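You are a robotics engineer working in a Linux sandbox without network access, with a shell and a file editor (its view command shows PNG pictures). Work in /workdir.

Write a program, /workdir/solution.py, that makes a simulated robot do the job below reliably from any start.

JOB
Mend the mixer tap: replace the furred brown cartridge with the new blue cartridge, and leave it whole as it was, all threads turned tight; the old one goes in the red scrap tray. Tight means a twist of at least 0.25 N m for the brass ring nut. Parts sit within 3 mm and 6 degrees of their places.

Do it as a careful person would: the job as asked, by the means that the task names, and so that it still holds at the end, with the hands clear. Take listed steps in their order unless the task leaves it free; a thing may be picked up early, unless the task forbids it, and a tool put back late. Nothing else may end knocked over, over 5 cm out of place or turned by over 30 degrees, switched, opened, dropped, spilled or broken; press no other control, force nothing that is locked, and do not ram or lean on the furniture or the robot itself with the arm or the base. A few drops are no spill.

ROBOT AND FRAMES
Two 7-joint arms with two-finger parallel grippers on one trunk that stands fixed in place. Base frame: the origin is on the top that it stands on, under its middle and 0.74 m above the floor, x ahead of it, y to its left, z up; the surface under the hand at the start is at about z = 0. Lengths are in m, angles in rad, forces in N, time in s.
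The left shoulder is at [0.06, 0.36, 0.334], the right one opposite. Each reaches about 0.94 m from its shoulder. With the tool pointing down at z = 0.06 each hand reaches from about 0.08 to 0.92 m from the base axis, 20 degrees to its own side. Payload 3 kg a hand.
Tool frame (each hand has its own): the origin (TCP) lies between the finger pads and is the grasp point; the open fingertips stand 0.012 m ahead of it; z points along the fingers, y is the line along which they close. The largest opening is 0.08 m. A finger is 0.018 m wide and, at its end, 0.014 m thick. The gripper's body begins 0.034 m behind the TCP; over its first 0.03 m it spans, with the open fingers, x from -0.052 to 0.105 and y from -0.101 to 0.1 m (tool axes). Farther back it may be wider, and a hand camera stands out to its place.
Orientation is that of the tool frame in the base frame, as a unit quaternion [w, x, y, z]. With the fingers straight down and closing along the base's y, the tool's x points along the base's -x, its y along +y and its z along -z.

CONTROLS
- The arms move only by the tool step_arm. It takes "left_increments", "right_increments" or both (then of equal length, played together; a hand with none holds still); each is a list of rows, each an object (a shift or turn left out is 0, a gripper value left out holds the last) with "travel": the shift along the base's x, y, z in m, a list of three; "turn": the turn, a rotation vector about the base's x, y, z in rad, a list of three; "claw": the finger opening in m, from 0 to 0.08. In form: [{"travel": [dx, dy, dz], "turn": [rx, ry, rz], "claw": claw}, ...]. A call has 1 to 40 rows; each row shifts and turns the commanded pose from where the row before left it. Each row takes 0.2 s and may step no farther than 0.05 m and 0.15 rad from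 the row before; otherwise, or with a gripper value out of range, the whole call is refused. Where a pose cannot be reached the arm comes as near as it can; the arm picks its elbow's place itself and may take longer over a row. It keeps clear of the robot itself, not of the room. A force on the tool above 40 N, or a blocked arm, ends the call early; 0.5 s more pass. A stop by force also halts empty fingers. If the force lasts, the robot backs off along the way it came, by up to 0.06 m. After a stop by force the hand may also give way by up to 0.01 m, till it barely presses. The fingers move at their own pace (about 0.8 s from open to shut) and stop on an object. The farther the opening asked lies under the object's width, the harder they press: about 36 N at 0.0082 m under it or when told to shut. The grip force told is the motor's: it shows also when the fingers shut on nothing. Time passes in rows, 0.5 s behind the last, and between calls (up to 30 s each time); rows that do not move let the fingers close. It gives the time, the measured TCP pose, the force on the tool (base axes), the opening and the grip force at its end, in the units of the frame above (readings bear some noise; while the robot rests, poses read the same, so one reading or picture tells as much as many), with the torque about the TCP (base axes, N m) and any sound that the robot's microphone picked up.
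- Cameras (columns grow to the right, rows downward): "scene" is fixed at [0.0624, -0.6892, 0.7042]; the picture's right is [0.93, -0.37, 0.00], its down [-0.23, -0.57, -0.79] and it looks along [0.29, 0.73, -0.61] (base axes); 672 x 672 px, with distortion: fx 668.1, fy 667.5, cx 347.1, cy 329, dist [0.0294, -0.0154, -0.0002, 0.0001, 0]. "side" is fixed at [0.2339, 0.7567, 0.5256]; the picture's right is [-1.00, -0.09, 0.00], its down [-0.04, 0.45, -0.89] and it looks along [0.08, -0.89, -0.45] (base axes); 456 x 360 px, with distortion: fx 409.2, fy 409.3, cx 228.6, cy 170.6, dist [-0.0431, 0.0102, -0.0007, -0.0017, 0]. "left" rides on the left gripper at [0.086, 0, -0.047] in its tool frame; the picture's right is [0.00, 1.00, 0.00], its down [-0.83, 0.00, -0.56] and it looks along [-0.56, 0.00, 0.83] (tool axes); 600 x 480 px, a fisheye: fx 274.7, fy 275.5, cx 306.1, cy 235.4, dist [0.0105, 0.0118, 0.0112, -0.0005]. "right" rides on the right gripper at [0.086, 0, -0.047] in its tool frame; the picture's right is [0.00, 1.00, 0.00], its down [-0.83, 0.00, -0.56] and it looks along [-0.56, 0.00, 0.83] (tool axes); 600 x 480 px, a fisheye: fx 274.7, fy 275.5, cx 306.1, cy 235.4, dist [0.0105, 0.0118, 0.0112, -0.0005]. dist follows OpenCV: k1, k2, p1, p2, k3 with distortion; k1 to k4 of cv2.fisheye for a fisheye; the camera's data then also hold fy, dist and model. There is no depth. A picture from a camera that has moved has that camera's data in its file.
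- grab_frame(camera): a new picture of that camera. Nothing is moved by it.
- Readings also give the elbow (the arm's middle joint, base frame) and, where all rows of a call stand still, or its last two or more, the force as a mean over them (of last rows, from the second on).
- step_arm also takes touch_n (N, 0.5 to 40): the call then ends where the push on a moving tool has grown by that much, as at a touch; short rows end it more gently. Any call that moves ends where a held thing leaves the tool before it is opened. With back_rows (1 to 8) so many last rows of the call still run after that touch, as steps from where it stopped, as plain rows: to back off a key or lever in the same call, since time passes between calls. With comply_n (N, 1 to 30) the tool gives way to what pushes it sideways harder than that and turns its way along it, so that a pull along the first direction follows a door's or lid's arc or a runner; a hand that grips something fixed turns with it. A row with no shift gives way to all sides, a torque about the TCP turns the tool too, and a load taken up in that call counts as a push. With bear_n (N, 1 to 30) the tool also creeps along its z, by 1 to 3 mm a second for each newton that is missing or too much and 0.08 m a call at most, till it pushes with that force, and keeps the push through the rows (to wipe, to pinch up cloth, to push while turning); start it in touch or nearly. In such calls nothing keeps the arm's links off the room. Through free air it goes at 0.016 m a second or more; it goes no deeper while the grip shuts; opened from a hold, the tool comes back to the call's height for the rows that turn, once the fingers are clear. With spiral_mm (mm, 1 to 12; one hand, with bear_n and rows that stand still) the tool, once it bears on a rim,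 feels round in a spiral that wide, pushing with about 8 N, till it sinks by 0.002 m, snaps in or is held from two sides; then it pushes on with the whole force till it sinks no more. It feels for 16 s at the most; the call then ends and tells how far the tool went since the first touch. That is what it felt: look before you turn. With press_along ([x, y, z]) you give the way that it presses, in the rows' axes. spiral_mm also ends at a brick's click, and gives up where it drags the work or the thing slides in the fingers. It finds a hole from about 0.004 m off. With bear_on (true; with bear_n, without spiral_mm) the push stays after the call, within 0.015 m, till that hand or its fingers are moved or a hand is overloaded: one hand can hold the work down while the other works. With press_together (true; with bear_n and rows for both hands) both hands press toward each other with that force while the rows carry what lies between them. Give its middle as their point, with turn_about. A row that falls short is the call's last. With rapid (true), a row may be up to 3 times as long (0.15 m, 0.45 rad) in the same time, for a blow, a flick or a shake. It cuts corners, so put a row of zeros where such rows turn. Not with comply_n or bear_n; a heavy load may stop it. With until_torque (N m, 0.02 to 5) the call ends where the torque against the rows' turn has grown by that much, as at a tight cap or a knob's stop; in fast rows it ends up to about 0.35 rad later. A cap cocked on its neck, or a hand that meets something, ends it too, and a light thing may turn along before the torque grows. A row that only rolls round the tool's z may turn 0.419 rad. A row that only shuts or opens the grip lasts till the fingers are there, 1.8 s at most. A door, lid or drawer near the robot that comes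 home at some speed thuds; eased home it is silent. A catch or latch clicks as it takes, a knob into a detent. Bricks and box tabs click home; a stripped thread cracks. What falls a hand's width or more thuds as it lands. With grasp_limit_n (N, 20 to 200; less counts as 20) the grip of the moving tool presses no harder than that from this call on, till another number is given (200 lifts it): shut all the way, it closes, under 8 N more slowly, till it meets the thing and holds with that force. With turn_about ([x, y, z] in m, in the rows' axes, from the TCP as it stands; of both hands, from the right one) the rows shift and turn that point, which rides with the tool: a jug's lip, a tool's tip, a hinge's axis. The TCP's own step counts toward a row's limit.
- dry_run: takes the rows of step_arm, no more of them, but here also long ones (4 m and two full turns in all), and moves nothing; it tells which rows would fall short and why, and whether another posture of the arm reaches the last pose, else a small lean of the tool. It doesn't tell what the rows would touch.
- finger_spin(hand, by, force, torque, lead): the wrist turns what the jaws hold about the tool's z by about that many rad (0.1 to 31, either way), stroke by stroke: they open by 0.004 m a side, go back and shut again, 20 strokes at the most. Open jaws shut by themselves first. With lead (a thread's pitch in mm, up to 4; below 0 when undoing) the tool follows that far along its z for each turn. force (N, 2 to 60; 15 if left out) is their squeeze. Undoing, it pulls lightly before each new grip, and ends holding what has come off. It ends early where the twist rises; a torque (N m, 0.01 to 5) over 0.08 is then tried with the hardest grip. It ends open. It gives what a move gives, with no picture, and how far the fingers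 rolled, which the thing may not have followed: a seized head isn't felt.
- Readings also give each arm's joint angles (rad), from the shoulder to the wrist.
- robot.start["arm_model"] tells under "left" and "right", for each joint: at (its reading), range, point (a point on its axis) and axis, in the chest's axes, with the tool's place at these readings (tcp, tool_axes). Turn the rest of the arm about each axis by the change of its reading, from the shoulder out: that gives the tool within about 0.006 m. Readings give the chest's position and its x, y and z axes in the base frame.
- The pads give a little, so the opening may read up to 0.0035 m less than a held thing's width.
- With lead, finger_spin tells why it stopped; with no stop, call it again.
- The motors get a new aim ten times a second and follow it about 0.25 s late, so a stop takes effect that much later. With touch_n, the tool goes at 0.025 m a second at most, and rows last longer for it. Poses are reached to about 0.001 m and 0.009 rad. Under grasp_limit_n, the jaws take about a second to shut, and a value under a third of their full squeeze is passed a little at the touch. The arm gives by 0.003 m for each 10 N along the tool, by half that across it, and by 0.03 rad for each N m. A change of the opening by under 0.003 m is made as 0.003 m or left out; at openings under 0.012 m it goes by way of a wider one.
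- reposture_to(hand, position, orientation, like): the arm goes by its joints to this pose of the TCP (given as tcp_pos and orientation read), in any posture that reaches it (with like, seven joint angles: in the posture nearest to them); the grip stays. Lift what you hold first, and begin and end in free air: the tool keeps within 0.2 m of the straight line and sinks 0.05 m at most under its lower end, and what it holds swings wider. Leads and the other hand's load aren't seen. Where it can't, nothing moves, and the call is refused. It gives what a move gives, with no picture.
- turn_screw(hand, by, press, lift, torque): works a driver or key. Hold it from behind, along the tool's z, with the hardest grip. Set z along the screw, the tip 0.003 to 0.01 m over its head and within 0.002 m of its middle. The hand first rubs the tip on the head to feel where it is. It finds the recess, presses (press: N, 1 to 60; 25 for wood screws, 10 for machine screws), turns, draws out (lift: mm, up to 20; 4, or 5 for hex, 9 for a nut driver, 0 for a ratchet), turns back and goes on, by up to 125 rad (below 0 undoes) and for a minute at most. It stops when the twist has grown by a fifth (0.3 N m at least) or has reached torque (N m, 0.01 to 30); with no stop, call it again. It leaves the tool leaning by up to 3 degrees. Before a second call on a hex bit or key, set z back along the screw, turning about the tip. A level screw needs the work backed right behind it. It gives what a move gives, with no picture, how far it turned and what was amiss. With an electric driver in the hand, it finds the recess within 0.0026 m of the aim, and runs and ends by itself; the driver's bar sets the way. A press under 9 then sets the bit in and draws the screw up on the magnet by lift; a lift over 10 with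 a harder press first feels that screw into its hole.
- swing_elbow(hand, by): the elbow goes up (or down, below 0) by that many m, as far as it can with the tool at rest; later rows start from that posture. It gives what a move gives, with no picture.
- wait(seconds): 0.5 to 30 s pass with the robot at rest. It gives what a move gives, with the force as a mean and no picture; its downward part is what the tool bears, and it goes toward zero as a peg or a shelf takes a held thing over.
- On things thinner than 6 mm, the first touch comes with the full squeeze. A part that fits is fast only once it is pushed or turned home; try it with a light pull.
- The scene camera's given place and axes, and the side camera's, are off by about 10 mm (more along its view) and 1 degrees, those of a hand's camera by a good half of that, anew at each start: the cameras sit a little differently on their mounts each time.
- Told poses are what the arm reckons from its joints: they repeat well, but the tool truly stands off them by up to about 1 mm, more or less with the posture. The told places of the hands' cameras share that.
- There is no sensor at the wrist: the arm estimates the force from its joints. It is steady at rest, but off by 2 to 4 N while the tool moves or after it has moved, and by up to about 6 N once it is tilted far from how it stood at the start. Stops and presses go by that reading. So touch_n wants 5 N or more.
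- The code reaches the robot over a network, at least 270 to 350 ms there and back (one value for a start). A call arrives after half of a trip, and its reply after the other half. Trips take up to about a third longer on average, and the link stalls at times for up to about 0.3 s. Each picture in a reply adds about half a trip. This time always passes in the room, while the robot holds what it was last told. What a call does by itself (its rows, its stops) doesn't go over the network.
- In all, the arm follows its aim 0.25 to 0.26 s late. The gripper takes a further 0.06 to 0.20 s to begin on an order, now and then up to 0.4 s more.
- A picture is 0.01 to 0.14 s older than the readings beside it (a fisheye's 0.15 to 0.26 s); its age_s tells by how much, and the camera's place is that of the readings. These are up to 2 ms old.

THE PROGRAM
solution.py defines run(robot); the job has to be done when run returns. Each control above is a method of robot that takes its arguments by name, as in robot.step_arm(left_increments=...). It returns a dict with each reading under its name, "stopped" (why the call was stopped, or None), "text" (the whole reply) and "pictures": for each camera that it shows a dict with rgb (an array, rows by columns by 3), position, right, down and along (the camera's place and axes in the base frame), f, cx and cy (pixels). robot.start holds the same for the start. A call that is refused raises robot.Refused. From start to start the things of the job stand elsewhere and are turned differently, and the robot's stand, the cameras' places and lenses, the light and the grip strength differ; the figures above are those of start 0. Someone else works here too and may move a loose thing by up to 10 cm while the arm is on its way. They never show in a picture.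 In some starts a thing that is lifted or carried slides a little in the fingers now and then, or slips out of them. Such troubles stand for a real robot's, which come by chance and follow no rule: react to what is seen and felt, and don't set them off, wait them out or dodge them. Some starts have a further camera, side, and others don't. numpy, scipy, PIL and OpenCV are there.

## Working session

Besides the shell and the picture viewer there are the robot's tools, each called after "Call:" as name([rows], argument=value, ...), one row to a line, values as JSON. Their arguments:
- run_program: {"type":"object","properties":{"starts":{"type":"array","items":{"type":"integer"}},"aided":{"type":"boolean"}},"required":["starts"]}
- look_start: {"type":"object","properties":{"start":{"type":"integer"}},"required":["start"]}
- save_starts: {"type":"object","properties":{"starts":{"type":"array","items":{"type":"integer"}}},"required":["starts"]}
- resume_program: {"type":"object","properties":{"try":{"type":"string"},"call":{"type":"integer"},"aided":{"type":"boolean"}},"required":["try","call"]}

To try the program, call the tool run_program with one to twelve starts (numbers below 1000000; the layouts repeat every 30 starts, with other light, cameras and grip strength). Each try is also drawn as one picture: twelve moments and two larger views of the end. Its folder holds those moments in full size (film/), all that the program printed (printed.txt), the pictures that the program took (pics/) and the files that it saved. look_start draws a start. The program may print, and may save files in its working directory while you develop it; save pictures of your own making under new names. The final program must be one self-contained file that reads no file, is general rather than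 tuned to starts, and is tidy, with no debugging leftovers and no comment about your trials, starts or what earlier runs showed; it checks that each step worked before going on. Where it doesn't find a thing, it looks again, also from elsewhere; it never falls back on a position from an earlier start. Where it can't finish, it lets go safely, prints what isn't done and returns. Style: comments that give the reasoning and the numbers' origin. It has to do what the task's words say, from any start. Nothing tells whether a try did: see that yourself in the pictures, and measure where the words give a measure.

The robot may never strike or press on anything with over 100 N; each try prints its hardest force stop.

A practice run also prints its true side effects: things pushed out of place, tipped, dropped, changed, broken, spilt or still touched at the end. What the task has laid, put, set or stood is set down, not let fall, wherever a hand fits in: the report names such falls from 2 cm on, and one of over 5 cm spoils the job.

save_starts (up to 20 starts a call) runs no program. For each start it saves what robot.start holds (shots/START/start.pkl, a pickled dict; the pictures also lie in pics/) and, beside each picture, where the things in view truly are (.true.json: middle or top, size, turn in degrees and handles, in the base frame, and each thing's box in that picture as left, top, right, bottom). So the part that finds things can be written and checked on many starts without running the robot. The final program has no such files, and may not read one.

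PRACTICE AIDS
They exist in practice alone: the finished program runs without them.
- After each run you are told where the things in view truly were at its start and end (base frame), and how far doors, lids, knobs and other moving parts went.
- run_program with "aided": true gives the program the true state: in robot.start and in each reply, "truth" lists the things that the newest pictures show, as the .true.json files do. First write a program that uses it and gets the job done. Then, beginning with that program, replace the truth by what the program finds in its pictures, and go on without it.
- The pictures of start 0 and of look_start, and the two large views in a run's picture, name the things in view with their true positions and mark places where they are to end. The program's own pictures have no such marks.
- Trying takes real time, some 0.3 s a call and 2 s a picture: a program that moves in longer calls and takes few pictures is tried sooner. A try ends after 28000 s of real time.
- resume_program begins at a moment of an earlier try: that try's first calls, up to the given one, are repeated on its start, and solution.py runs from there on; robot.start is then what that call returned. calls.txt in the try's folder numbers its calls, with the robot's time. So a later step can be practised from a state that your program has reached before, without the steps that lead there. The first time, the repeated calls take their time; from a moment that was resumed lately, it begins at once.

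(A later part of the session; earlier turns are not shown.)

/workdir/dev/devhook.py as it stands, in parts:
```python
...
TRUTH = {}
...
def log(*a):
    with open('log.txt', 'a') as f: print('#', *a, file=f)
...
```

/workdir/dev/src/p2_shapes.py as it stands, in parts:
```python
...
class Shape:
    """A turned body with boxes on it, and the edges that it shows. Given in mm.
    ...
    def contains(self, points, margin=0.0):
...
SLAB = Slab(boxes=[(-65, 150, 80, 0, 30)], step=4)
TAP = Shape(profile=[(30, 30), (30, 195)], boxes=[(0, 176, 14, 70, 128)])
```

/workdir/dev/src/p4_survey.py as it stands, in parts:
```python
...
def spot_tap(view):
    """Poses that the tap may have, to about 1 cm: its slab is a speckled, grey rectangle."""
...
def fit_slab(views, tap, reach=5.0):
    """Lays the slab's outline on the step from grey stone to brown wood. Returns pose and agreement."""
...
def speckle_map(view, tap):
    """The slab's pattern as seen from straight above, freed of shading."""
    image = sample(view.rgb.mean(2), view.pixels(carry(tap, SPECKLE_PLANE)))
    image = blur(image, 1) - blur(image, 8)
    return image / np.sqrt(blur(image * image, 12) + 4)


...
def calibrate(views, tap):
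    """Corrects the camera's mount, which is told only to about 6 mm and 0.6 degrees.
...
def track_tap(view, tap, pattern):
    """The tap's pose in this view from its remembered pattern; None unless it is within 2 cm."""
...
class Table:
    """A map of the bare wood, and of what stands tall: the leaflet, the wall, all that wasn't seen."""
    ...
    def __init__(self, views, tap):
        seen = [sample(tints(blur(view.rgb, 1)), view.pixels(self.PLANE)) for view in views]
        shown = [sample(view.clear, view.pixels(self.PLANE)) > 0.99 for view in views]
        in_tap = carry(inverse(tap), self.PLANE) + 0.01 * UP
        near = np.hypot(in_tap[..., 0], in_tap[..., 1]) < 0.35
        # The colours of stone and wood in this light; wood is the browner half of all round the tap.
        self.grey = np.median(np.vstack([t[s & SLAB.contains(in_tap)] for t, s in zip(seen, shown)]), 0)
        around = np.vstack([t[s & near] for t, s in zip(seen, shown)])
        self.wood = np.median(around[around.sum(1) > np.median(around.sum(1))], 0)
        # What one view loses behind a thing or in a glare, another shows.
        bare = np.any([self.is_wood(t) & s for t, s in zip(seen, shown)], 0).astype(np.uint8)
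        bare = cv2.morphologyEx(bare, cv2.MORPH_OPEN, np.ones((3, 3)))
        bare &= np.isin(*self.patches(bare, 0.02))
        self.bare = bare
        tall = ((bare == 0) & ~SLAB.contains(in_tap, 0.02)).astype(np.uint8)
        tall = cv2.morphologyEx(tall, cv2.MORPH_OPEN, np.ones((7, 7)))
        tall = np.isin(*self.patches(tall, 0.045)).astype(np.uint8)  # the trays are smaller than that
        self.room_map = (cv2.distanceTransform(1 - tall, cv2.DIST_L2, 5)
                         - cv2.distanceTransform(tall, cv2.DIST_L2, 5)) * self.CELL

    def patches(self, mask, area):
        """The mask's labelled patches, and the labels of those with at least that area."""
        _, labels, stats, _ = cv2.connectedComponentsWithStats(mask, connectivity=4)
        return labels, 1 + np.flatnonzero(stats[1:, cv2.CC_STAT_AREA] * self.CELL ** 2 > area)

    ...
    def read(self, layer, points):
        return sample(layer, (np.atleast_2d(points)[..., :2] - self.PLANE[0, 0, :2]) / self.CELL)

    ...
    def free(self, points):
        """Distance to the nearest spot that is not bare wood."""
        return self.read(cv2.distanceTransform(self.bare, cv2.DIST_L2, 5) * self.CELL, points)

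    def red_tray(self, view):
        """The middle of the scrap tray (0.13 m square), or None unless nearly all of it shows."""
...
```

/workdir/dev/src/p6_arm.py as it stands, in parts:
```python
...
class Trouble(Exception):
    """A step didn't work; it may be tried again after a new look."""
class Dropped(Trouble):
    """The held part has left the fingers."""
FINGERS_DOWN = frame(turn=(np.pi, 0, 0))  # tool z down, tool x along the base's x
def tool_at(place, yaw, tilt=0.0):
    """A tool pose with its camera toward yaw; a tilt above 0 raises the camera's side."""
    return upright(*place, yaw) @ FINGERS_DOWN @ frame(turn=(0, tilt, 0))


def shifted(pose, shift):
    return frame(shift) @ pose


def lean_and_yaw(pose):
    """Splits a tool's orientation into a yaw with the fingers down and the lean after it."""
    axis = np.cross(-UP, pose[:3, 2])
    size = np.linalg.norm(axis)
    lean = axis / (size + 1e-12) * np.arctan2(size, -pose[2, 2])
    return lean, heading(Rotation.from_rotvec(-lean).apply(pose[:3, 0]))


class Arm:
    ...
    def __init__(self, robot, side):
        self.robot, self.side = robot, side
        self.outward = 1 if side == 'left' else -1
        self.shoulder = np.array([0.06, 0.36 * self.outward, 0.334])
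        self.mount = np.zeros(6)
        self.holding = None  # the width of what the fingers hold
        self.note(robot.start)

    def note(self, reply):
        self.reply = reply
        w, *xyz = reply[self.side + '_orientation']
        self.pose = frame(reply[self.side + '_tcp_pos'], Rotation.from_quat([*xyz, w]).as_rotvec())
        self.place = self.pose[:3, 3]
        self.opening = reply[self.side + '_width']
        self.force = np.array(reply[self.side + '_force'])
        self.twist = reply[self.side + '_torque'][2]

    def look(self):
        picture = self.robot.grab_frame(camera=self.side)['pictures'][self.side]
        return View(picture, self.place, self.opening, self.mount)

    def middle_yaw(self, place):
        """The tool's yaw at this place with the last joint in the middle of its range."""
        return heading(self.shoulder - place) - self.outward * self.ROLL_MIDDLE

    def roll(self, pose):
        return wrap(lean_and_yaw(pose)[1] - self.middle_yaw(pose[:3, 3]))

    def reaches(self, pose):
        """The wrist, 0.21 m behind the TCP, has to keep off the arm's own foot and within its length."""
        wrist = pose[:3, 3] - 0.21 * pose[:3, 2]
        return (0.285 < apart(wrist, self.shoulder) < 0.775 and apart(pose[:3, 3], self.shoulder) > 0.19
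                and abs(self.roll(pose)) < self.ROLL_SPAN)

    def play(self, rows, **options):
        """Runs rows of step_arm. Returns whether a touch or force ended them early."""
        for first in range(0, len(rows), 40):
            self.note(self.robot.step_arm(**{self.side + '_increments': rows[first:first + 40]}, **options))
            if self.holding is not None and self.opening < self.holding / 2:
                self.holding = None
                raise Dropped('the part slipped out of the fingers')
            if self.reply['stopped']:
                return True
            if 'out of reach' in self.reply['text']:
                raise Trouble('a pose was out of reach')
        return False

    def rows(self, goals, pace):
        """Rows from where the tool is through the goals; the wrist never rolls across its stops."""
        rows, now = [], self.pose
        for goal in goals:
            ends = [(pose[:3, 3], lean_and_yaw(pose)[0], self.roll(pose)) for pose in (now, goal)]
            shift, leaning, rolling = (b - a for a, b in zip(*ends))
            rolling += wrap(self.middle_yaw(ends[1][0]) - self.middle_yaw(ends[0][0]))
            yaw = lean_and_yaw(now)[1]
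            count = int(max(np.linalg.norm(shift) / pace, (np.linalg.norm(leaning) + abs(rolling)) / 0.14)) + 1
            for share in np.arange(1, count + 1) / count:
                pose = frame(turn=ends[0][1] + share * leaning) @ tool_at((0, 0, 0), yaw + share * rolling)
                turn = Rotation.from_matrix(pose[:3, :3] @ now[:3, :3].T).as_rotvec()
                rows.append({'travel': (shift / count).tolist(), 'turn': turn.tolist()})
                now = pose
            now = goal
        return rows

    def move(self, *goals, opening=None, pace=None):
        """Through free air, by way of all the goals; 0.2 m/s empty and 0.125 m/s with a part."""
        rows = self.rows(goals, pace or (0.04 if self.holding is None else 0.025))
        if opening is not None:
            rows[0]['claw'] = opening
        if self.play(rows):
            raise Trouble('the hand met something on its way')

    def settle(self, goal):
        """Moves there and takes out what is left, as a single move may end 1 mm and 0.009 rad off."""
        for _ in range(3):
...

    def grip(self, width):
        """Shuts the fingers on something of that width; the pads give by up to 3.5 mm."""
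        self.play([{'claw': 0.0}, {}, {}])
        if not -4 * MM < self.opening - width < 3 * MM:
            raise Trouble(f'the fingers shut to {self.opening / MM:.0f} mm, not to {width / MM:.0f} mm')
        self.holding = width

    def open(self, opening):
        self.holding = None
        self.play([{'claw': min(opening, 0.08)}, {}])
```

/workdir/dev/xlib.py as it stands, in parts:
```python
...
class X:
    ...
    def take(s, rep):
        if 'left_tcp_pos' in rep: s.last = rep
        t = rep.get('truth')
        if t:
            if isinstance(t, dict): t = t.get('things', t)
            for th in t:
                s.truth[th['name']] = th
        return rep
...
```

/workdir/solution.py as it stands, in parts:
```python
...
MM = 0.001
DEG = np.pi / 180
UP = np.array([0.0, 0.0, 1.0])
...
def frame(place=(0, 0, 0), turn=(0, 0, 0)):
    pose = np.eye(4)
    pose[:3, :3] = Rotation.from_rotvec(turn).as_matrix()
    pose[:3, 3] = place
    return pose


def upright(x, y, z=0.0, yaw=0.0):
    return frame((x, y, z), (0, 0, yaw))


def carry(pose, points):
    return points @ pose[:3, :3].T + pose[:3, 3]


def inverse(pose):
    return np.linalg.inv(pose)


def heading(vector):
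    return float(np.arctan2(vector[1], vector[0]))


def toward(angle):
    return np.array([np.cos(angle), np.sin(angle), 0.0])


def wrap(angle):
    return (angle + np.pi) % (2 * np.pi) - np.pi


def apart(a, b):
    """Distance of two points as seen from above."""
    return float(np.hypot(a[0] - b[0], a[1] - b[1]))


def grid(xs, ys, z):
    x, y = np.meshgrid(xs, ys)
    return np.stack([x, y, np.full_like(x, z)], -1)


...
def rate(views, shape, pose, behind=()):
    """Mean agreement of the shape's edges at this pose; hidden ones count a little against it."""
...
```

View /tmp/a.png

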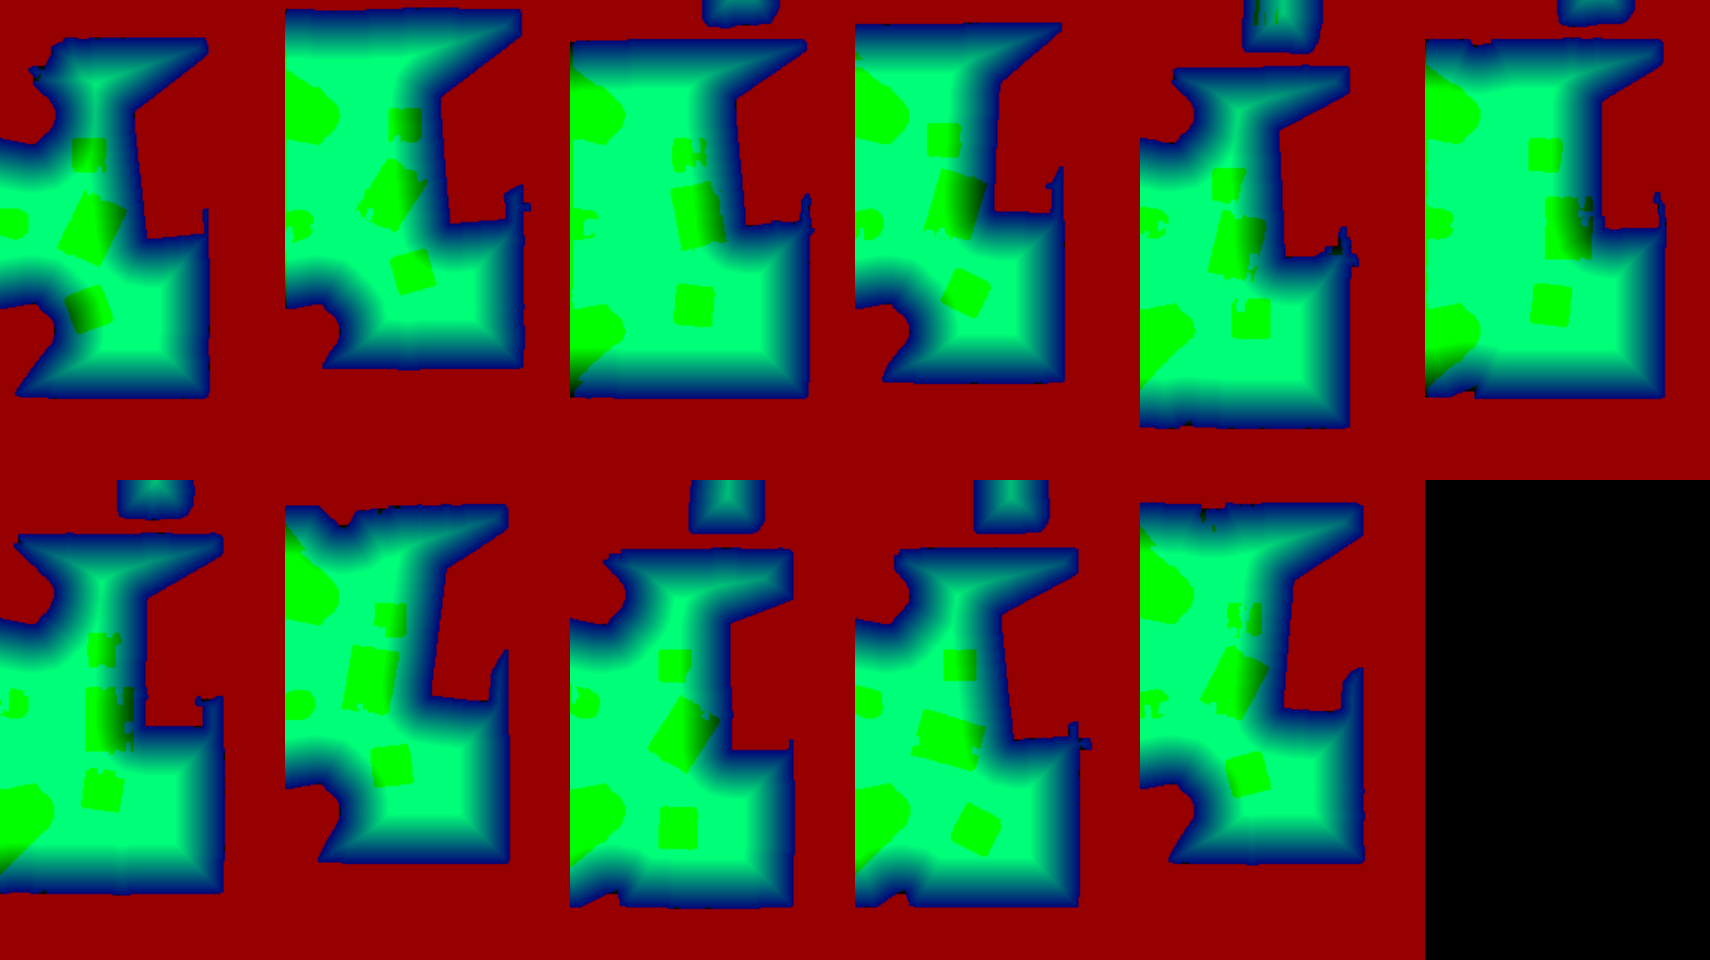

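```bash
cd /workdir/dev; cat >> src/p2_shapes.py <<'E'
class Part:
    """A loose part. width: across the fingers. grip: the TCP's height on its axis.

    seat: its foot's height when fitted. mouth: that height where it begins to engage.
    key: the way its x points when fitted, from the spout's; None if it is round.
    """

    def __init__(self, name, shape, width, grip, seat, mouth, key=None):
        self.name, self.shape, self.key = name, shape, key
        self.width, self.grip, self.seat, self.mouth = (value * MM for value in (width, grip, seat, mouth))
        self.opening = min(self.width + 0.022, 0.08)


CARTRIDGE = Shape(profile=[(17, 0), (17, 40), (11, 40.1), (11, 50)], rings=[(17, 0), (17, 8), (17, 11), (17, 40), (11, 40), (11, 50)],
                  boxes=[(-4.5, 4.5, 4.5, 50, 70), (16, 20.5, 3, 4, 22)])
LEVER = Part('lever', Shape(profile=[(16, 0), (16, 21), (8, 24)], rings=[(16, 0), (16, 21)], boxes=[(10, 92, 9, 14, 22)]),
             width=32, grip=17, seat=168, mouth=182, key=0.0)
DOME = Part('dome', Shape(profile=[(28, 0), (28, 39), (21, 46)], rings=[(28, 0), (28, 39), (21, 46), (11.5, 46)]),
            width=56, grip=32, seat=120, mouth=156)
NUT = Part('ring nut', Shape(profile=[(25, 0), (25, 28)], rings=[(25, 0), (25, 28), (11.5, 28)]),
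           width=50, grip=23, seat=128, mouth=152)
OLD = Part('old cartridge', CARTRIDGE, width=34, grip=42, seat=112, mouth=138, key=-90 * DEG)
NEW = Part('new cartridge', CARTRIDGE, width=34, grip=42, seat=112, mouth=138, key=-90 * DEG)


E
python - <<'E'
s=open('src/p6_arm.py').read()
a=s.index("    def note(self, reply):"); b=s.index("    def look(self):")
s=s[:a]+'''    def note(self, reply):
        self.reply = reply
        w, *xyz = reply[self.side + '_orientation']
        self.pose = frame(reply[self.side + '_tcp_pos'], Rotation.from_quat([*xyz, w]).as_rotvec())
        self.place = self.pose[:3, 3]
        self.opening = reply[self.side + '_width']
        self.force = np.array(reply[self.side + '_force'])
        self.twist = reply[self.side + '_torque'][2]
        self.sounds += ' '.join(line for line in reply['text'].splitlines() if 'heard' in line)

'''+s[b:]
s=s.replace("""        self.note(robot.start)
""","""        self.sounds = ''
        self.note(robot.start)
        self.aim = self.pose  # the commanded pose, from which all rows count
""")
a=s.index("    def play(self, rows"); b=s.index("    def grip(self")
s=s[:a]+'''    def play(self, rows, **options):
        """Runs rows of step_arm. Returns whether a touch, a force or a twist ended them early."""
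        for first in range(0, len(rows), 40):
            batch = rows[first:first + 40]
            self.note(self.robot.step_arm(**{self.side + '_increments': batch}, **options))
            short = 'out of reach' in self.reply['text']
            if self.reply['stopped'] or short or 'bear_n' in options:
                self.aim = self.pose  # the robot has taken a new aim about here
            else:
                for row in batch:
                    place = self.aim[:3, 3] + row.get('travel', 0)
                    self.aim = frame(turn=row.get('turn', (0, 0, 0))) @ self.aim
                    self.aim[:3, 3] = place
            if self.holding is not None and self.opening < self.holding / 2:
                self.holding = None
                raise Dropped('the part slipped out of the fingers')
            if self.reply['stopped']:
                return True
            if short:
                raise Trouble('a pose was out of reach')
        return False

    def rows(self, goals, pace):
        """Rows from the aim through the goals; the wrist never rolls across its stops."""
        rows, now = [], self.aim
        for goal in goals:
            ends = [(pose[:3, 3], lean_and_yaw(pose)[0], self.roll(pose)) for pose in (now, goal)]
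            shift, leaning, rolling = (b - a for a, b in zip(*ends))
            rolling += wrap(self.middle_yaw(ends[1][0]) - self.middle_yaw(ends[0][0]))
            yaw = lean_and_yaw(now)[1]
            count = int(max(np.linalg.norm(shift) / pace, (np.linalg.norm(leaning) + abs(rolling)) / 0.14)) + 1
            for share in np.arange(1, count + 1) / count:
                pose = frame(turn=ends[0][1] + share * leaning) @ tool_at((0, 0, 0), yaw + share * rolling)
                turn = Rotation.from_matrix(pose[:3, :3] @ now[:3, :3].T).as_rotvec()
                rows.append({'travel': (shift / count).tolist(), 'turn': turn.tolist()})
                now = pose
            now = goal
        return rows

    def move(self, *goals, opening=None):
        """Through free air, by way of all the goals: 0.2 m/s empty and 0.125 m/s with a part."""
        rows = self.rows(goals, 0.04 if self.holding is None else 0.025)
        if opening is not None:
            rows[0]['claw'] = opening
        if self.play(rows):
            raise Trouble('the hand met something on its way')
        # Readings scatter by 0.4 mm round the true aim, so they correct the reckoned one by a share.
        off = inverse(self.aim) @ self.pose
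        self.aim = self.aim @ frame(0.35 * off[:3, 3], 0.35 * Rotation.from_matrix(off[:3, :3]).as_rotvec())

    def settle(self, goal):
        """Moves there, and again while more than the arm's usual scatter is left."""
        for _ in range(4):
            self.move(goal)
            off = inverse(goal) @ self.pose
            if np.linalg.norm(off[:3, 3]) < 0.7 * MM and Rotation.from_matrix(off[:3, :3]).magnitude() < 0.01:
                return

    def feel(self, shift, push=8.0, pace=4 * MM):
        """Moves slowly by the shift, or till something resists. Returns whether something did.

        The force is told 2 to 4 N off in motion, so a stop counts only if it comes twice at one spot.
        """
        goal, way = self.aim[:3, 3] + shift, np.array(shift) / np.linalg.norm(shift)
        for attempt in range(8):
            before, aim = self.place, self.aim
            rest = (goal - aim[:3, 3]) @ way
            count = int(abs(rest) / pace) + 1
            if not self.play([{'travel': (way * rest / count).tolist()}] * count, touch_n=push):
                return False
            self.aim = shifted(aim, way * ((self.place - aim[:3, 3]) @ way))  # it stays on the rows' line
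            if attempt and (self.place - before) @ way < 1 * MM:
                break
        return True

    def press(self, force, **options):
        """Pushes straight down with that force for a second and a half."""
        self.play([{}] * 7, bear_n=force, press_along=[0, 0, -1], **options)

    def spin(self, angle, **options):
        """Rolls the wrist by that angle, anticlockwise as seen from above."""
        count = int(abs(angle) / 0.35) + 1
        return self.play([{'turn': (-self.aim[:3, 2] * angle / count).tolist()}] * count, **options)

'''+s[b:]
open('src/p6_arm.py','w').write(s)
s=open('src/p4_survey.py').read()
s=s.replace("""        tall = np.isin(*self.patches(tall, 0.045)).astype(np.uint8)  # the trays are smaller than that
""","""        tall = np.isin(*self.patches(tall, 0.045)).astype(np.uint8)  # the trays are smaller than that
        for x, y, radius in ((0.04, 0.36, 0.11), (0.04, -0.36, 0.11), (0.02, 0.0, 0.05)):  # the robot's feet and mast
            tall[np.hypot(self.PLANE[..., 0] - x, self.PLANE[..., 1] - y) < radius] = 1
""")
open('src/p4_survey.py','w').write(s)
E
cat > src/p7_job.py <<'E'
# --------------------------------------------------------------------------------------------
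# The job
# --------------------------------------------------------------------------------------------

CRUISE = 0.25     # at this TCP height a held cartridge's foot passes 15 mm over the fitted lever
STANDOFF = 0.05   # from where the last look before a grip is taken
PITCH = 1.5 * MM  # of the nut's thread
STROKE = 216 * DEG  # of the wrist, about the middle of its range


def hand_points(opening):
    """Points (tool frame) on the fingers, the palm's underside and the camera."""
    palm = [grid(np.linspace(-0.052, 0.04, 7), np.linspace(-0.1, 0.1, 14), z) for z in (-0.034, -0.09)]
    camera = [grid(np.linspace(0.055, 0.105, 4), np.linspace(-0.025, 0.025, 4), z) for z in (-0.034, -0.07)]
    fingers = [grid(np.array([-0.009, 0.009]), side * (opening / 2 + np.array([0, thick])), z)
               for side in (-1, 1) for thick, z in ((0.014, 0.012), (0.018, -0.005), (0.03, -0.02))]
    return np.vstack([points.reshape(-1, 3) for points in palm + camera + fingers])


class Job:
    def __init__(self, robot):
        self.arm, self.helper = Arm(robot, 'right'), Arm(robot, 'left')
        self.tap = self.pattern = self.table = self.tray = None
        self.lying = {}    # the last known pose of each part that is off the tap
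        self.held = None   # the held part's pose in the tool frame

    # ---- getting about ----

    def travel(self, goal, opening=None):
        """Up to the cruising height, across, and down to the goal."""
        here = self.arm.aim
        over = [shifted(pose, UP * max(CRUISE - pose[2, 3], 0)) for pose in (here, goal)]
        self.arm.move(over[0])
        self.arm.move(over[1], goal, opening=opening)

    def look_from(self, place, yaw=None):
        """A picture from over that place, or from the nearest one in easy reach."""
        out = (place - self.arm.shoulder) * (1, 1, 0)
        distance = np.linalg.norm(out)
        place = place + out / distance * (np.clip(distance, 0.31, 0.72) - distance)
        self.travel(tool_at(place, np.pi if yaw is None else self.arm.middle_yaw(place) + yaw))
        return self.arm.look()

    def crowding(self, tool, opening, but=None):
        """How badly the hand would stand in the way of things there; 0 if it is clear of all."""
        points = carry(tool, hand_points(opening))
        things = [(TAP, self.tap), (SLAB, self.tap)]
        things += [(part.shape, pose) for part, pose in self.lying.items() if part is not but]
        count = sum(shape.contains(carry(inverse(pose), points), margin).any()
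                    for shape, pose in things for margin in (2 * MM, 8 * MM))
        # The leaflet leans back by 20 degrees, which leaves room above its foot.
        room = self.table.room(points) + 0.25 * points[:, 2]
        return count + 100 * max(0.015 - room.min(), 0) + 1000 * max(2 * MM - points[:, 2].min(), 0)

    # ---- the first look round ----

    def survey(self):
        self.helper.move(tool_at((0.24, 0.88, 0.42), self.helper.middle_yaw(np.array([0.24, 0.88, 0.42]))))
        side = self.look_from(np.array([0.36, -0.27, 0.40]))
        for x, y in ((0.30, 0.05), (0.24, -0.05), (0.38, 0.12), (0.30, 0.0)):
            view = self.look_from(np.array([x, y, 0.40]))
            guesses = spot_tap(view)
            if guesses and self.measure_tap(guesses, [side, view]):
                return
        raise Trouble('the tap was not found')

    def measure_tap(self, guesses, far_views):
        """Six views from round the slab fix the camera's mount, the tap's pose and its pattern."""
        middle = carry(guesses[0], np.array([0.04, 0, 0]))
        views = [self.look_from(middle + 0.055 * toward(k * 144 * DEG) + UP * (0.25, 0.31)[k % 2], (46 * k - 115) * DEG)
                 for k in range(6)]
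        if calibrate(views, guesses[0]) > 0.6 * MM:
            self.arm.mount[:] = 0
            return False
        fits = [fit_slab(views, fit_slab(views, guess, 8)[0], 3) for guess in guesses]
        tap, slab = max(fits, key=lambda fit: fit[1] + rate(views, DOME.shape, fit[0] @ frame(DOME.seat * UP)))
        log('tap', tap[:2, 3], heading(tap[:3, 0]) / DEG, slab, self.arm.mount * 1000)
        if slab < 0.22:
            return False
        self.tap, self.pattern = tap, np.median([speckle_map(view, tap) for view in views], 0)
        self.table = Table(far_views + views, tap)
        self.tray = self.table.red_tray(far_views[0])
        return True

    # ---- the tap ----

    def seat(self, part):
        return self.tap @ upright(0, 0, part.seat, part.key or 0.0)

    def see_tap(self, view):
        """Updates the tap's pose from this view, or from farther up if it has been moved."""
        tap = track_tap(view, self.tap, self.pattern)
        for x, y in ((0, 0), (-0.06, 0.06), (0.06, -0.06)):
            if tap is None:
                view = self.look_from(self.tap[:3, 3] + (x, y, 0.38))
                tracked = (track_tap(view, guess, self.pattern) for guess in spot_tap(view))
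                tap = next((pose for pose in tracked if pose is not None), None)
        if tap is None:
            raise Trouble('the tap is out of sight')
        moved = apart(tap[:3, 3], self.tap[:3, 3]) > 3 * MM or abs(heading((inverse(self.tap) @ tap)[:3, 0])) > 0.05
        self.tap = tap
        return not moved

    def hover_over_tap(self, plan, opening=None):
        """Goes to the pose that plan gives for the tap as it stands. Returns the view from there."""
        for _ in range(4):
            self.travel(plan(), opening)
            view = self.arm.look()
            if self.see_tap(view):
                return view
        raise Trouble('the tap does not stay in place')

    def grasp_on_tap(self, part, spins, tilt=0.0):
        """The first of these ways to hold the fitted part that the wrist can take."""
        for spin in spins:
            tool = self.seat(part) @ tool_at(part.grip * UP, spin, tilt)
            if self.arm.reaches(tool):
                return tool
        raise Trouble(f'the {part.name} is out of reach')

    def lower_round(self, part, tool):
        """Brings the open fingers from the standoff round the part and shuts them."""
        self.arm.settle(tool @ frame(-0.035 * UP))
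        if self.arm.feel(0.035 * tool[:3, 2], push=10):
            raise Trouble(f'the fingers met something at the {part.name}')
        self.arm.grip(part.width)

    def pull_off(self, part, spins, tilt=0.0):
        """Grips a part that is pushed onto or into the tap and draws it straight up."""
        self.hover_over_tap(lambda: shifted(self.grasp_on_tap(part, spins, tilt), STANDOFF * UP), part.opening)
        tool = self.grasp_on_tap(part, spins, tilt)
        self.lower_round(part, tool)
        self.held = inverse(tool) @ self.seat(part)
        self.draw_up(part)

    def draw_up(self, part):
        if self.arm.feel((part.mouth - part.seat + 0.005) * UP, push=25):
            raise Trouble(f'the {part.name} does not come off')

    # ---- the nut ----

    def stroke(self, way, **options):
        """One stroke on the gripped nut: way 1 undoes, -1 does up. Returns the angle turned."""
        before = self.arm.roll(self.arm.pose)
        self.arm.play([{'travel': [0, 0, way * PITCH * STROKE / (2 * np.pi)]}])  # the thread's rise, given in advance
        stopped = self.arm.spin(way * STROKE / 2 - self.arm.roll(self.arm.aim), **options)
        return abs(self.arm.roll(self.arm.pose) - before), stopped

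    def regrip_nut(self, way, rise=0.0):
        """Lets go, rolls the wrist back to the start of a stroke and grips again."""
        self.arm.open(NUT.width + 0.012)
        self.arm.spin(-way * STROKE / 2 - self.arm.roll(self.arm.aim))
        self.arm.settle(self.nut_grip(way, rise))
        self.arm.grip(NUT.width)

    def nut_grip(self, way, rise=0.0):
        place = self.tap[:3, 3] + (NUT.seat + NUT.grip + 0.001 + rise) * UP  # 1 mm more keeps the palm off the stem
        return tool_at(place, self.arm.middle_yaw(place) - way * STROKE / 2)

    def unscrew(self):
        """The thread is 3.3 turns long; from 3.5 on, a light pull after each stroke tells if it is free."""
        self.hover_over_tap(lambda: shifted(self.nut_grip(1), STANDOFF * UP), NUT.opening)
        self.lower_round(NUT, self.nut_grip(1))
        turns = 0.0
        while turns < 7:
            turns += self.stroke(1)[0] / (2 * np.pi)
            if turns > 3.5 and not self.arm.feel(0.01 * UP, push=7, pace=1.5 * MM):
                self.held = frame(NUT.grip * UP) @ FINGERS_DOWN
                return self.draw_up(NUT)
            self.regrip_nut(1, min(turns + 0.6, 3.3) * PITCH - 0.001)
        raise Trouble('the ring nut does not come off')

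    def nut_is_tight(self):
        """Turns the nut on in small steps and reads the twist at rest, against that of the empty hand."""
        self.arm.open(NUT.width + 0.012)
        self.arm.spin(0.5 - self.arm.roll(self.arm.aim))
        self.arm.settle(tool_at(self.nut_grip(-1)[:3, 3], lean_and_yaw(self.arm.aim)[1]))

        def twists(count):
            readings = []
            for _ in range(count):
                self.arm.spin(-0.05)
                readings.append(self.arm.twist)
            return np.array(readings)

        idle = twists(5)
        self.arm.grip(NUT.width)
        loaded = twists(12)
        log('twist', idle, loaded)
        return np.sort(loaded)[-2] - np.median(idle) > 0.3

    def screw_down(self):
        turns = 0.0
        while turns < 7:
            angle, stopped = self.stroke(-1, until_torque=0.45)
            turns += angle / (2 * np.pi)
            log('turns', turns, stopped)
            if turns > 2.8 and self.nut_is_tight():
                return
            self.regrip_nut(-1, max(3.3 - turns, 0) * PITCH / 2)
        raise Trouble('the ring nut does not get tight')

    # ---- the table ----

    def parking(self, part):
        """The pose on the bare top that leaves the most room for the hand, in easy reach."""
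        spots = Table.PLANE[::2, ::2].reshape(-1, 3)
        reach = np.hypot(*(spots - self.arm.shoulder)[:, :2].T)
        spots = spots[(reach > 0.32) & (reach < 0.68)]
        options = []
        for yaw in np.arange(-60, 61, 30) * DEG if part is LEVER else [0.0]:
            way = toward(np.pi + yaw)
            score = -0.1 * np.hypot(*(spots - self.tap[:3, 3])[:, :2].T) - 0.01 * abs(yaw)
            score += 2 * np.minimum(self.table.room(spots), 0.13)
            gaps = []
            for points in [spots + length * way for length in ((0, 0.045, 0.09) if part is LEVER else (0,))]:
                gaps.append(1.6 * self.table.free(points))
                gaps += [np.hypot(*(points - carry(self.tap, np.array([x, 0, 0])))[:, :2].T) - 0.05 for x in (0, 0.09, 0.17)]
                gaps += [np.hypot(*(points - carry(pose, np.array([x, 0, 0])))[:, :2].T)
                         for other, pose in self.lying.items() if other is not part
                         for x in ((0, 0.07) if other is LEVER else (0,))]
                if self.tray is not None:
                    gaps.append(1.6 * (np.hypot(*(points - self.tray)[:, :2].T) - 0.08))
            score += 3 * np.minimum(np.min(gaps, 0), 0.11)
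            options.append((score.max(), upright(*spots[score.argmax()], np.pi + yaw)))
        return max(options, key=lambda option: option[0])[1]

    def set_down(self, part, pose):
        """Lowers the held part till it stands at this pose, lets go and backs off to where it is seen."""
        tool = pose @ inverse(self.held)
        self.travel(shifted(tool, 0.025 * UP))
        if not self.arm.feel(-0.035 * UP, push=7):
            raise Trouble(f'the {part.name} did not meet the top')
        self.lying[part] = self.arm.pose @ self.held
        self.arm.open(part.opening)
        self.arm.move(self.arm.aim @ frame(-STANDOFF * UP))
        self.arm.look()

    def park(self, part):
        pose = self.parking(part)
        if part is not LEVER:  # any way round will do, so the camera faces the robot
            pose = pose @ upright(0, 0, 0, -lean_and_yaw(inverse(self.held))[1])
        self.set_down(part, pose)

    def grasps(self, part, pose):
        """Tool poses whose fingers close across the part's axis, at its grip height."""
        if part is LEVER:
            yaws = heading(pose[:3, 0]) + np.array([0, np.pi])
        elif abs(pose[2, 2]) < 0.7:
            yaws = heading(pose[:3, 2]) + np.array([0, np.pi])
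        else:
            yaws = heading(pose[:3, 0]) + np.arange(0, 360, 10) * DEG
        return [tool_at(carry(pose, part.grip * UP), yaw, tilt) for yaw in yaws for tilt in np.arange(-30, 56, 5) * DEG]

    def grasp_to_fit(self, part, pose):
        def cost(tool):
            lean, spin = lean_and_yaw(inverse(pose) @ tool)
            total = 3 * np.linalg.norm(lean) + 5 * self.crowding(tool, part.opening, but=part)
            if part.key is None:
                return total + 0.2 * abs(wrap(lean_and_yaw(tool)[1] - np.pi))
            return total + 0.5 * abs(spin) + 10 * (not self.arm.reaches(self.seat(part) @ inverse(pose) @ tool))

        options = [tool for tool in self.grasps(part, pose) if self.arm.reaches(tool)]
        if not options:
            raise Trouble(f'the {part.name} is out of reach')
        return min(options, key=cost)

    def fetch(self, part):
        view = self.look_from(self.lying[part][:3, 3] * (1, 1, 0) + CRUISE * UP)
        pose = self.spot(part, view)
        tool = self.grasp_to_fit(part, pose)
        self.travel(tool @ frame(-STANDOFF * UP), part.opening)
        pose = self.spot(part, self.arm.look())
        tool = self.grasp_to_fit(part, pose)
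        self.lower_round(part, tool)
        self.held = inverse(tool) @ pose
        self.arm.look()
        del self.lying[part]

    def offer(self, part, height):
        """The tool's pose with the held part's foot at this height on the tap's axis."""
        pose = shifted(self.seat(part), (height - part.seat) * UP)
        tool = pose @ inverse(self.held)
        if part.key is None:  # any way round will do
            yaw = self.arm.middle_yaw(self.tap[:3, 3]) + STROKE / 2 if part is NUT else np.pi
            tool = pose @ upright(0, 0, 0, yaw - lean_and_yaw(tool)[1]) @ inverse(self.held)
        return tool

    def fit(self, part):
        view = self.hover_over_tap(lambda: self.offer(part, 0.195))
        self.in_hand(part, view)
        self.arm.settle(self.offer(part, part.mouth + 0.006))
        view = self.arm.look()
        self.see_tap(view)
        self.in_hand(part, view)
        self.arm.settle(self.offer(part, part.mouth + 0.003))
        self.arm.sounds = ''
        self.arm.feel(-(part.mouth - part.seat + 0.006) * UP, pace=2.5 * MM)
        log('foot', part.name, (self.arm.pose @ self.held)[2, 3] - part.seat)
        if part is NUT:
            self.arm.look()
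            self.screw_down()
        else:
            self.arm.press(25 if part is not NEW else 12)
        log('foot', part.name, (self.arm.pose @ self.held)[2, 3] - part.seat, self.arm.sounds)
        self.arm.open(part.opening)
        self.arm.move(shifted(self.arm.aim, STANDOFF * UP))
        self.arm.look()

    def scrap(self):
        view = self.look_from(self.tray + CRUISE * UP)
        self.tray = self.table.red_tray(view)
        out = (self.tray - self.arm.shoulder) * (1, 1, 0)
        spot = self.tray + 0.025 * out / np.linalg.norm(out)
        self.set_down(OLD, upright(*spot[:2], 0.004, heading(-out) - lean_and_yaw(inverse(self.held))[1]))

    def mend(self):
        self.survey()
        self.lying[NEW] = self.spot(NEW, None)
        self.pull_off(LEVER, (0, np.pi))
        self.park(LEVER)
        self.pull_off(DOME, np.arange(-90, 270, 30) * DEG)
        self.park(DOME)
        self.unscrew()
        self.park(NUT)
        self.pull_off(OLD, np.arange(0, 360, 30) * DEG, 20 * DEG if apart(self.tray, self.arm.shoulder) < 0.3 else 0)
        self.scrap()
        for part in (NEW, NUT, DOME, LEVER):
            self.fetch(part)
            self.fit(part)
        self.arm.move(shifted(self.arm.aim, 0.1 * UP))
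E
cat > d2.py <<'E'
TN = {LEVER: 'chrome lever', DOME: 'chrome dome', NUT: 'brass ring nut', OLD: 'furred brown cartridge', NEW: 'blue cartridge'}
def _spot(self, part, view):
    t = TRUTH[TN[part]]; c = np.array(t['centre']); log('truth', {k: v for k, v in t.items() if k != 'box'})
    yaw = t['yaw'] * DEG
    if part is NEW:
        yaw -= np.pi / 2
        return upright(*(c - 0.0017 * toward(yaw))[:2], t['foot_top_z'][0], yaw)
    if part is LEVER:
        R = upright(0, 0, 0, yaw) @ frame(turn=(0, t['tilt'] * DEG, 0))
        p = c - R[:3, :3] @ np.array([0.038, 0, 0.012]); p[2] = 0.016 * np.sin(t['tilt'] * DEG)
        return frame(p) @ R
    return upright(*c[:2], t['foot_top_z'][0], yaw)
Job.spot = _spot
Job.in_hand = lambda self, part, view: None
_l2 = Arm.look
def _look3(self):
    import sys
    f = sys._getframe(1); names = []; part = ''
    while f.f_code.co_name not in ('mend', 'run'):
        names.append(f.f_code.co_name); part = part or getattr(f.f_locals.get('part'), 'name', ''); f = f.f_back
    self.tag = '-'.join(names[::-1][:2]) + '_' + part.replace(' ', '')
    return _l2(self)
Arm.look = _look3
def run(robot):
    job = Job(robot)
    try:
        job.mend(); print('finished')
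    except Trouble as e:
        import traceback
        names = [f.name for f in traceback.extract_tb(e.__traceback__)]
        print('TROUBLE', e, names, job.arm.place, job.arm.reply['clock']); log('TROUBLE', e, names)
        job.arm.look()
        here = job.arm.place
        for d in ((0, 0), (-0.1, 0.1), (-0.1, -0.1)):
            job.look_from(np.array([here[0] + d[0], here[1] + d[1], 0.27]))
E
cat src/p*.py devhook.py d2.py > ../solution.py
```

```text
(no output)
```

Call:
run_program(starts=[0,16], aided=true)

```text
start 0: the program crashed; ended at 67 s after 42 calls; force stops 0; side effects: tap lever is still touched; picture: runs/017_start0/film.png
truly, at the start (base frame, m): spare mixer tap middle [0.251, -0.028, 0.069], turned -116.0 degrees; blue cartridge middle [0.246, 0.225, 0.039], turned -90.0 degrees; chrome dome middle [0.275, 0.021, 0.143], turned -116.0 degrees; chrome lever middle [0.258, -0.013, 0.18], turned -116.0 degrees; tap scrap top [0.246, -0.278, 0.004], turned -70.0 degrees; mixer tap leaflet middle [0.512, 0.168, 0.133], turned -84.0 degrees
truly, at the end (base frame, m): spare mixer tap middle [0.251, -0.028, 0.069], turned -116.0 degrees; blue cartridge middle [0.246, 0.225, 0.039], turned -90.0 degrees; brass ring nut middle [0.275, 0.021, 0.142], turned -116.0 degrees; chrome dome middle [0.275, 0.021, 0.143], turned -116.0 degrees; chrome lever middle [0.11, 0.133, 0.265], turned 180.0 degrees; furred brown cartridge middle [0.273, 0.022, 0.147], turned -116.0 degrees; tap scrap top [0.246, -0.278, 0.004], turned -70.0 degrees; white spares tray middle [0.248, 0.225, 0.007], turned -90.0 degrees; mixer tap leaflet middle [0.512, 0.168, 0.133], turned -84.0 degrees; folded teal t-shirt middle [0.083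, 0.771, 0.03], turned -89.0 degrees; folded teal t-shirt middle [0.089, 0.776, 0.01], turned -91.0 degrees
TROUBLE a pose was out of reach ['run', 'mend', 'park', 'set_down', 'travel', 'move', 'play'] [0.1495 0.1317 0.2501] 61.1
Traceback (most recent call last):
  File "solution.py", line 1083, in run
    job.mend(); print('finished')
    ~~~~~~~~^^
  File "solution.py", line 1017, in mend
    self.park(LEVER)
    ~~~~~~~~~^^^^^^^
  File "solution.py", line 939, in park
    self.set_down(part, pose)
    ~~~~~~~~~~~~~^^^^^^^^^^^^
  File "solution.py", line 927, in set_down
    self.travel(shifted(tool, 0.025 * UP))
    ~~~~~~~~~~~^^^^^^^^^^^^^^^^^^^^^^^^^^^
  File "solution.py", line 730, in travel
    self.arm.move(over[1], goal, opening=opening)
    ~~~~~~~~~~~~~^^^^^^^^^^^^^^^^^^^^^^^^^^^^^^^^
  File "solution.py", line 645, in move
    if self.play(rows):
       ~~~~~~~~~^^^^^^
  File "solution.py", line 620, in play
    raise Trouble('a pose was out of reach')
<run_path>.Trouble: a pose was out of reach

During handling of the above exception, another exception occurred:

Traceback (most recent call last):
  File "solution.py", line 1091, in run
    job.look_from(np.array([here[0] + d[0], here[1] + d[1], 0.27]))
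    ~~~~~~~~~~~~~^^^^^^^^^^^^^^^^^^^^^^^^^^^^^^^^^^^^^^^^^^^^^^^^^^
  File "solution.py", line 737, in look_from
    self.travel(tool_at(place, np.pi if yaw is None else self.arm.middle_yaw(place) + yaw))
    ~~~~~~~~~~~^^^^^^^^^^^^^^^^^^^^^^^^^^^^^^^^^^^^^^^^^^^^^^^^^^^^^^^^^^^^^^^^^^^^^^^^^^^^
  File "solution.py", line 730, in travel
    self.arm.move(over[1], goal, opening=opening)
    ~~~~~~~~~~~~~^^^^^^^^^^^^^^^^^^^^^^^^^^^^^^^^
  File "solution.py", line 645, in move
    if self.play(rows):
       ~~~~~~~~~^^^^^^
  File "solution.py", line 620, in play
    raise Trouble('a pose was out of reach')
<run_path>.Trouble: a pose was out of reach

start 16: the program ran to its end; ended at 473 s after 273 calls; force stops 0; side effects: none; picture: runs/017_start16/film.png
truly, at the start (base frame, m): spare mixer tap middle [0.25, 0.093, 0.069], turned -79.0 degrees; blue cartridge middle [0.346, 0.325, 0.039], turned -90.0 degrees; chrome dome middle [0.239, 0.146, 0.143], turned -79.0 degrees; chrome lever middle [0.247, 0.109, 0.18], turned -79.0 degrees; tap scrap top [0.363, -0.2, 0.004], turned -112.0 degrees; mixer tap leaflet middle [0.608, 0.273, 0.133], turned -85.0 degrees; white spares tray middle [0.348, 0.325, 0.007], turned -90.0 degrees; red scrap tray middle [0.363, -0.2, 0.013], turned -112.0 degrees
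truly, at the end (base frame, m): spare mixer tap middle [0.25, 0.093, 0.069], turned -79.0 degrees; blue cartridge middle [0.237, 0.146, 0.147], turned -79.0 degrees; chrome dome middle [0.239, 0.146, 0.143], turned -90.0 degrees; chrome lever middle [0.247, 0.109, 0.18], turned -79.0 degrees; furred brown cartridge middle [0.385, -0.188, 0.039], turned -63.0 degrees; tap scrap top [0.363, -0.2, 0.004], turned -112.0 degrees; white spares tray middle [0.348, 0.325, 0.007], turned -90.0 degrees; folded teal t-shirt middle [0.183, 0.871, 0.03], turned -89.0 degrees; folded teal t-shirt middle [0.189, 0.877, 0.01], turned -91.0 degrees
finished
```

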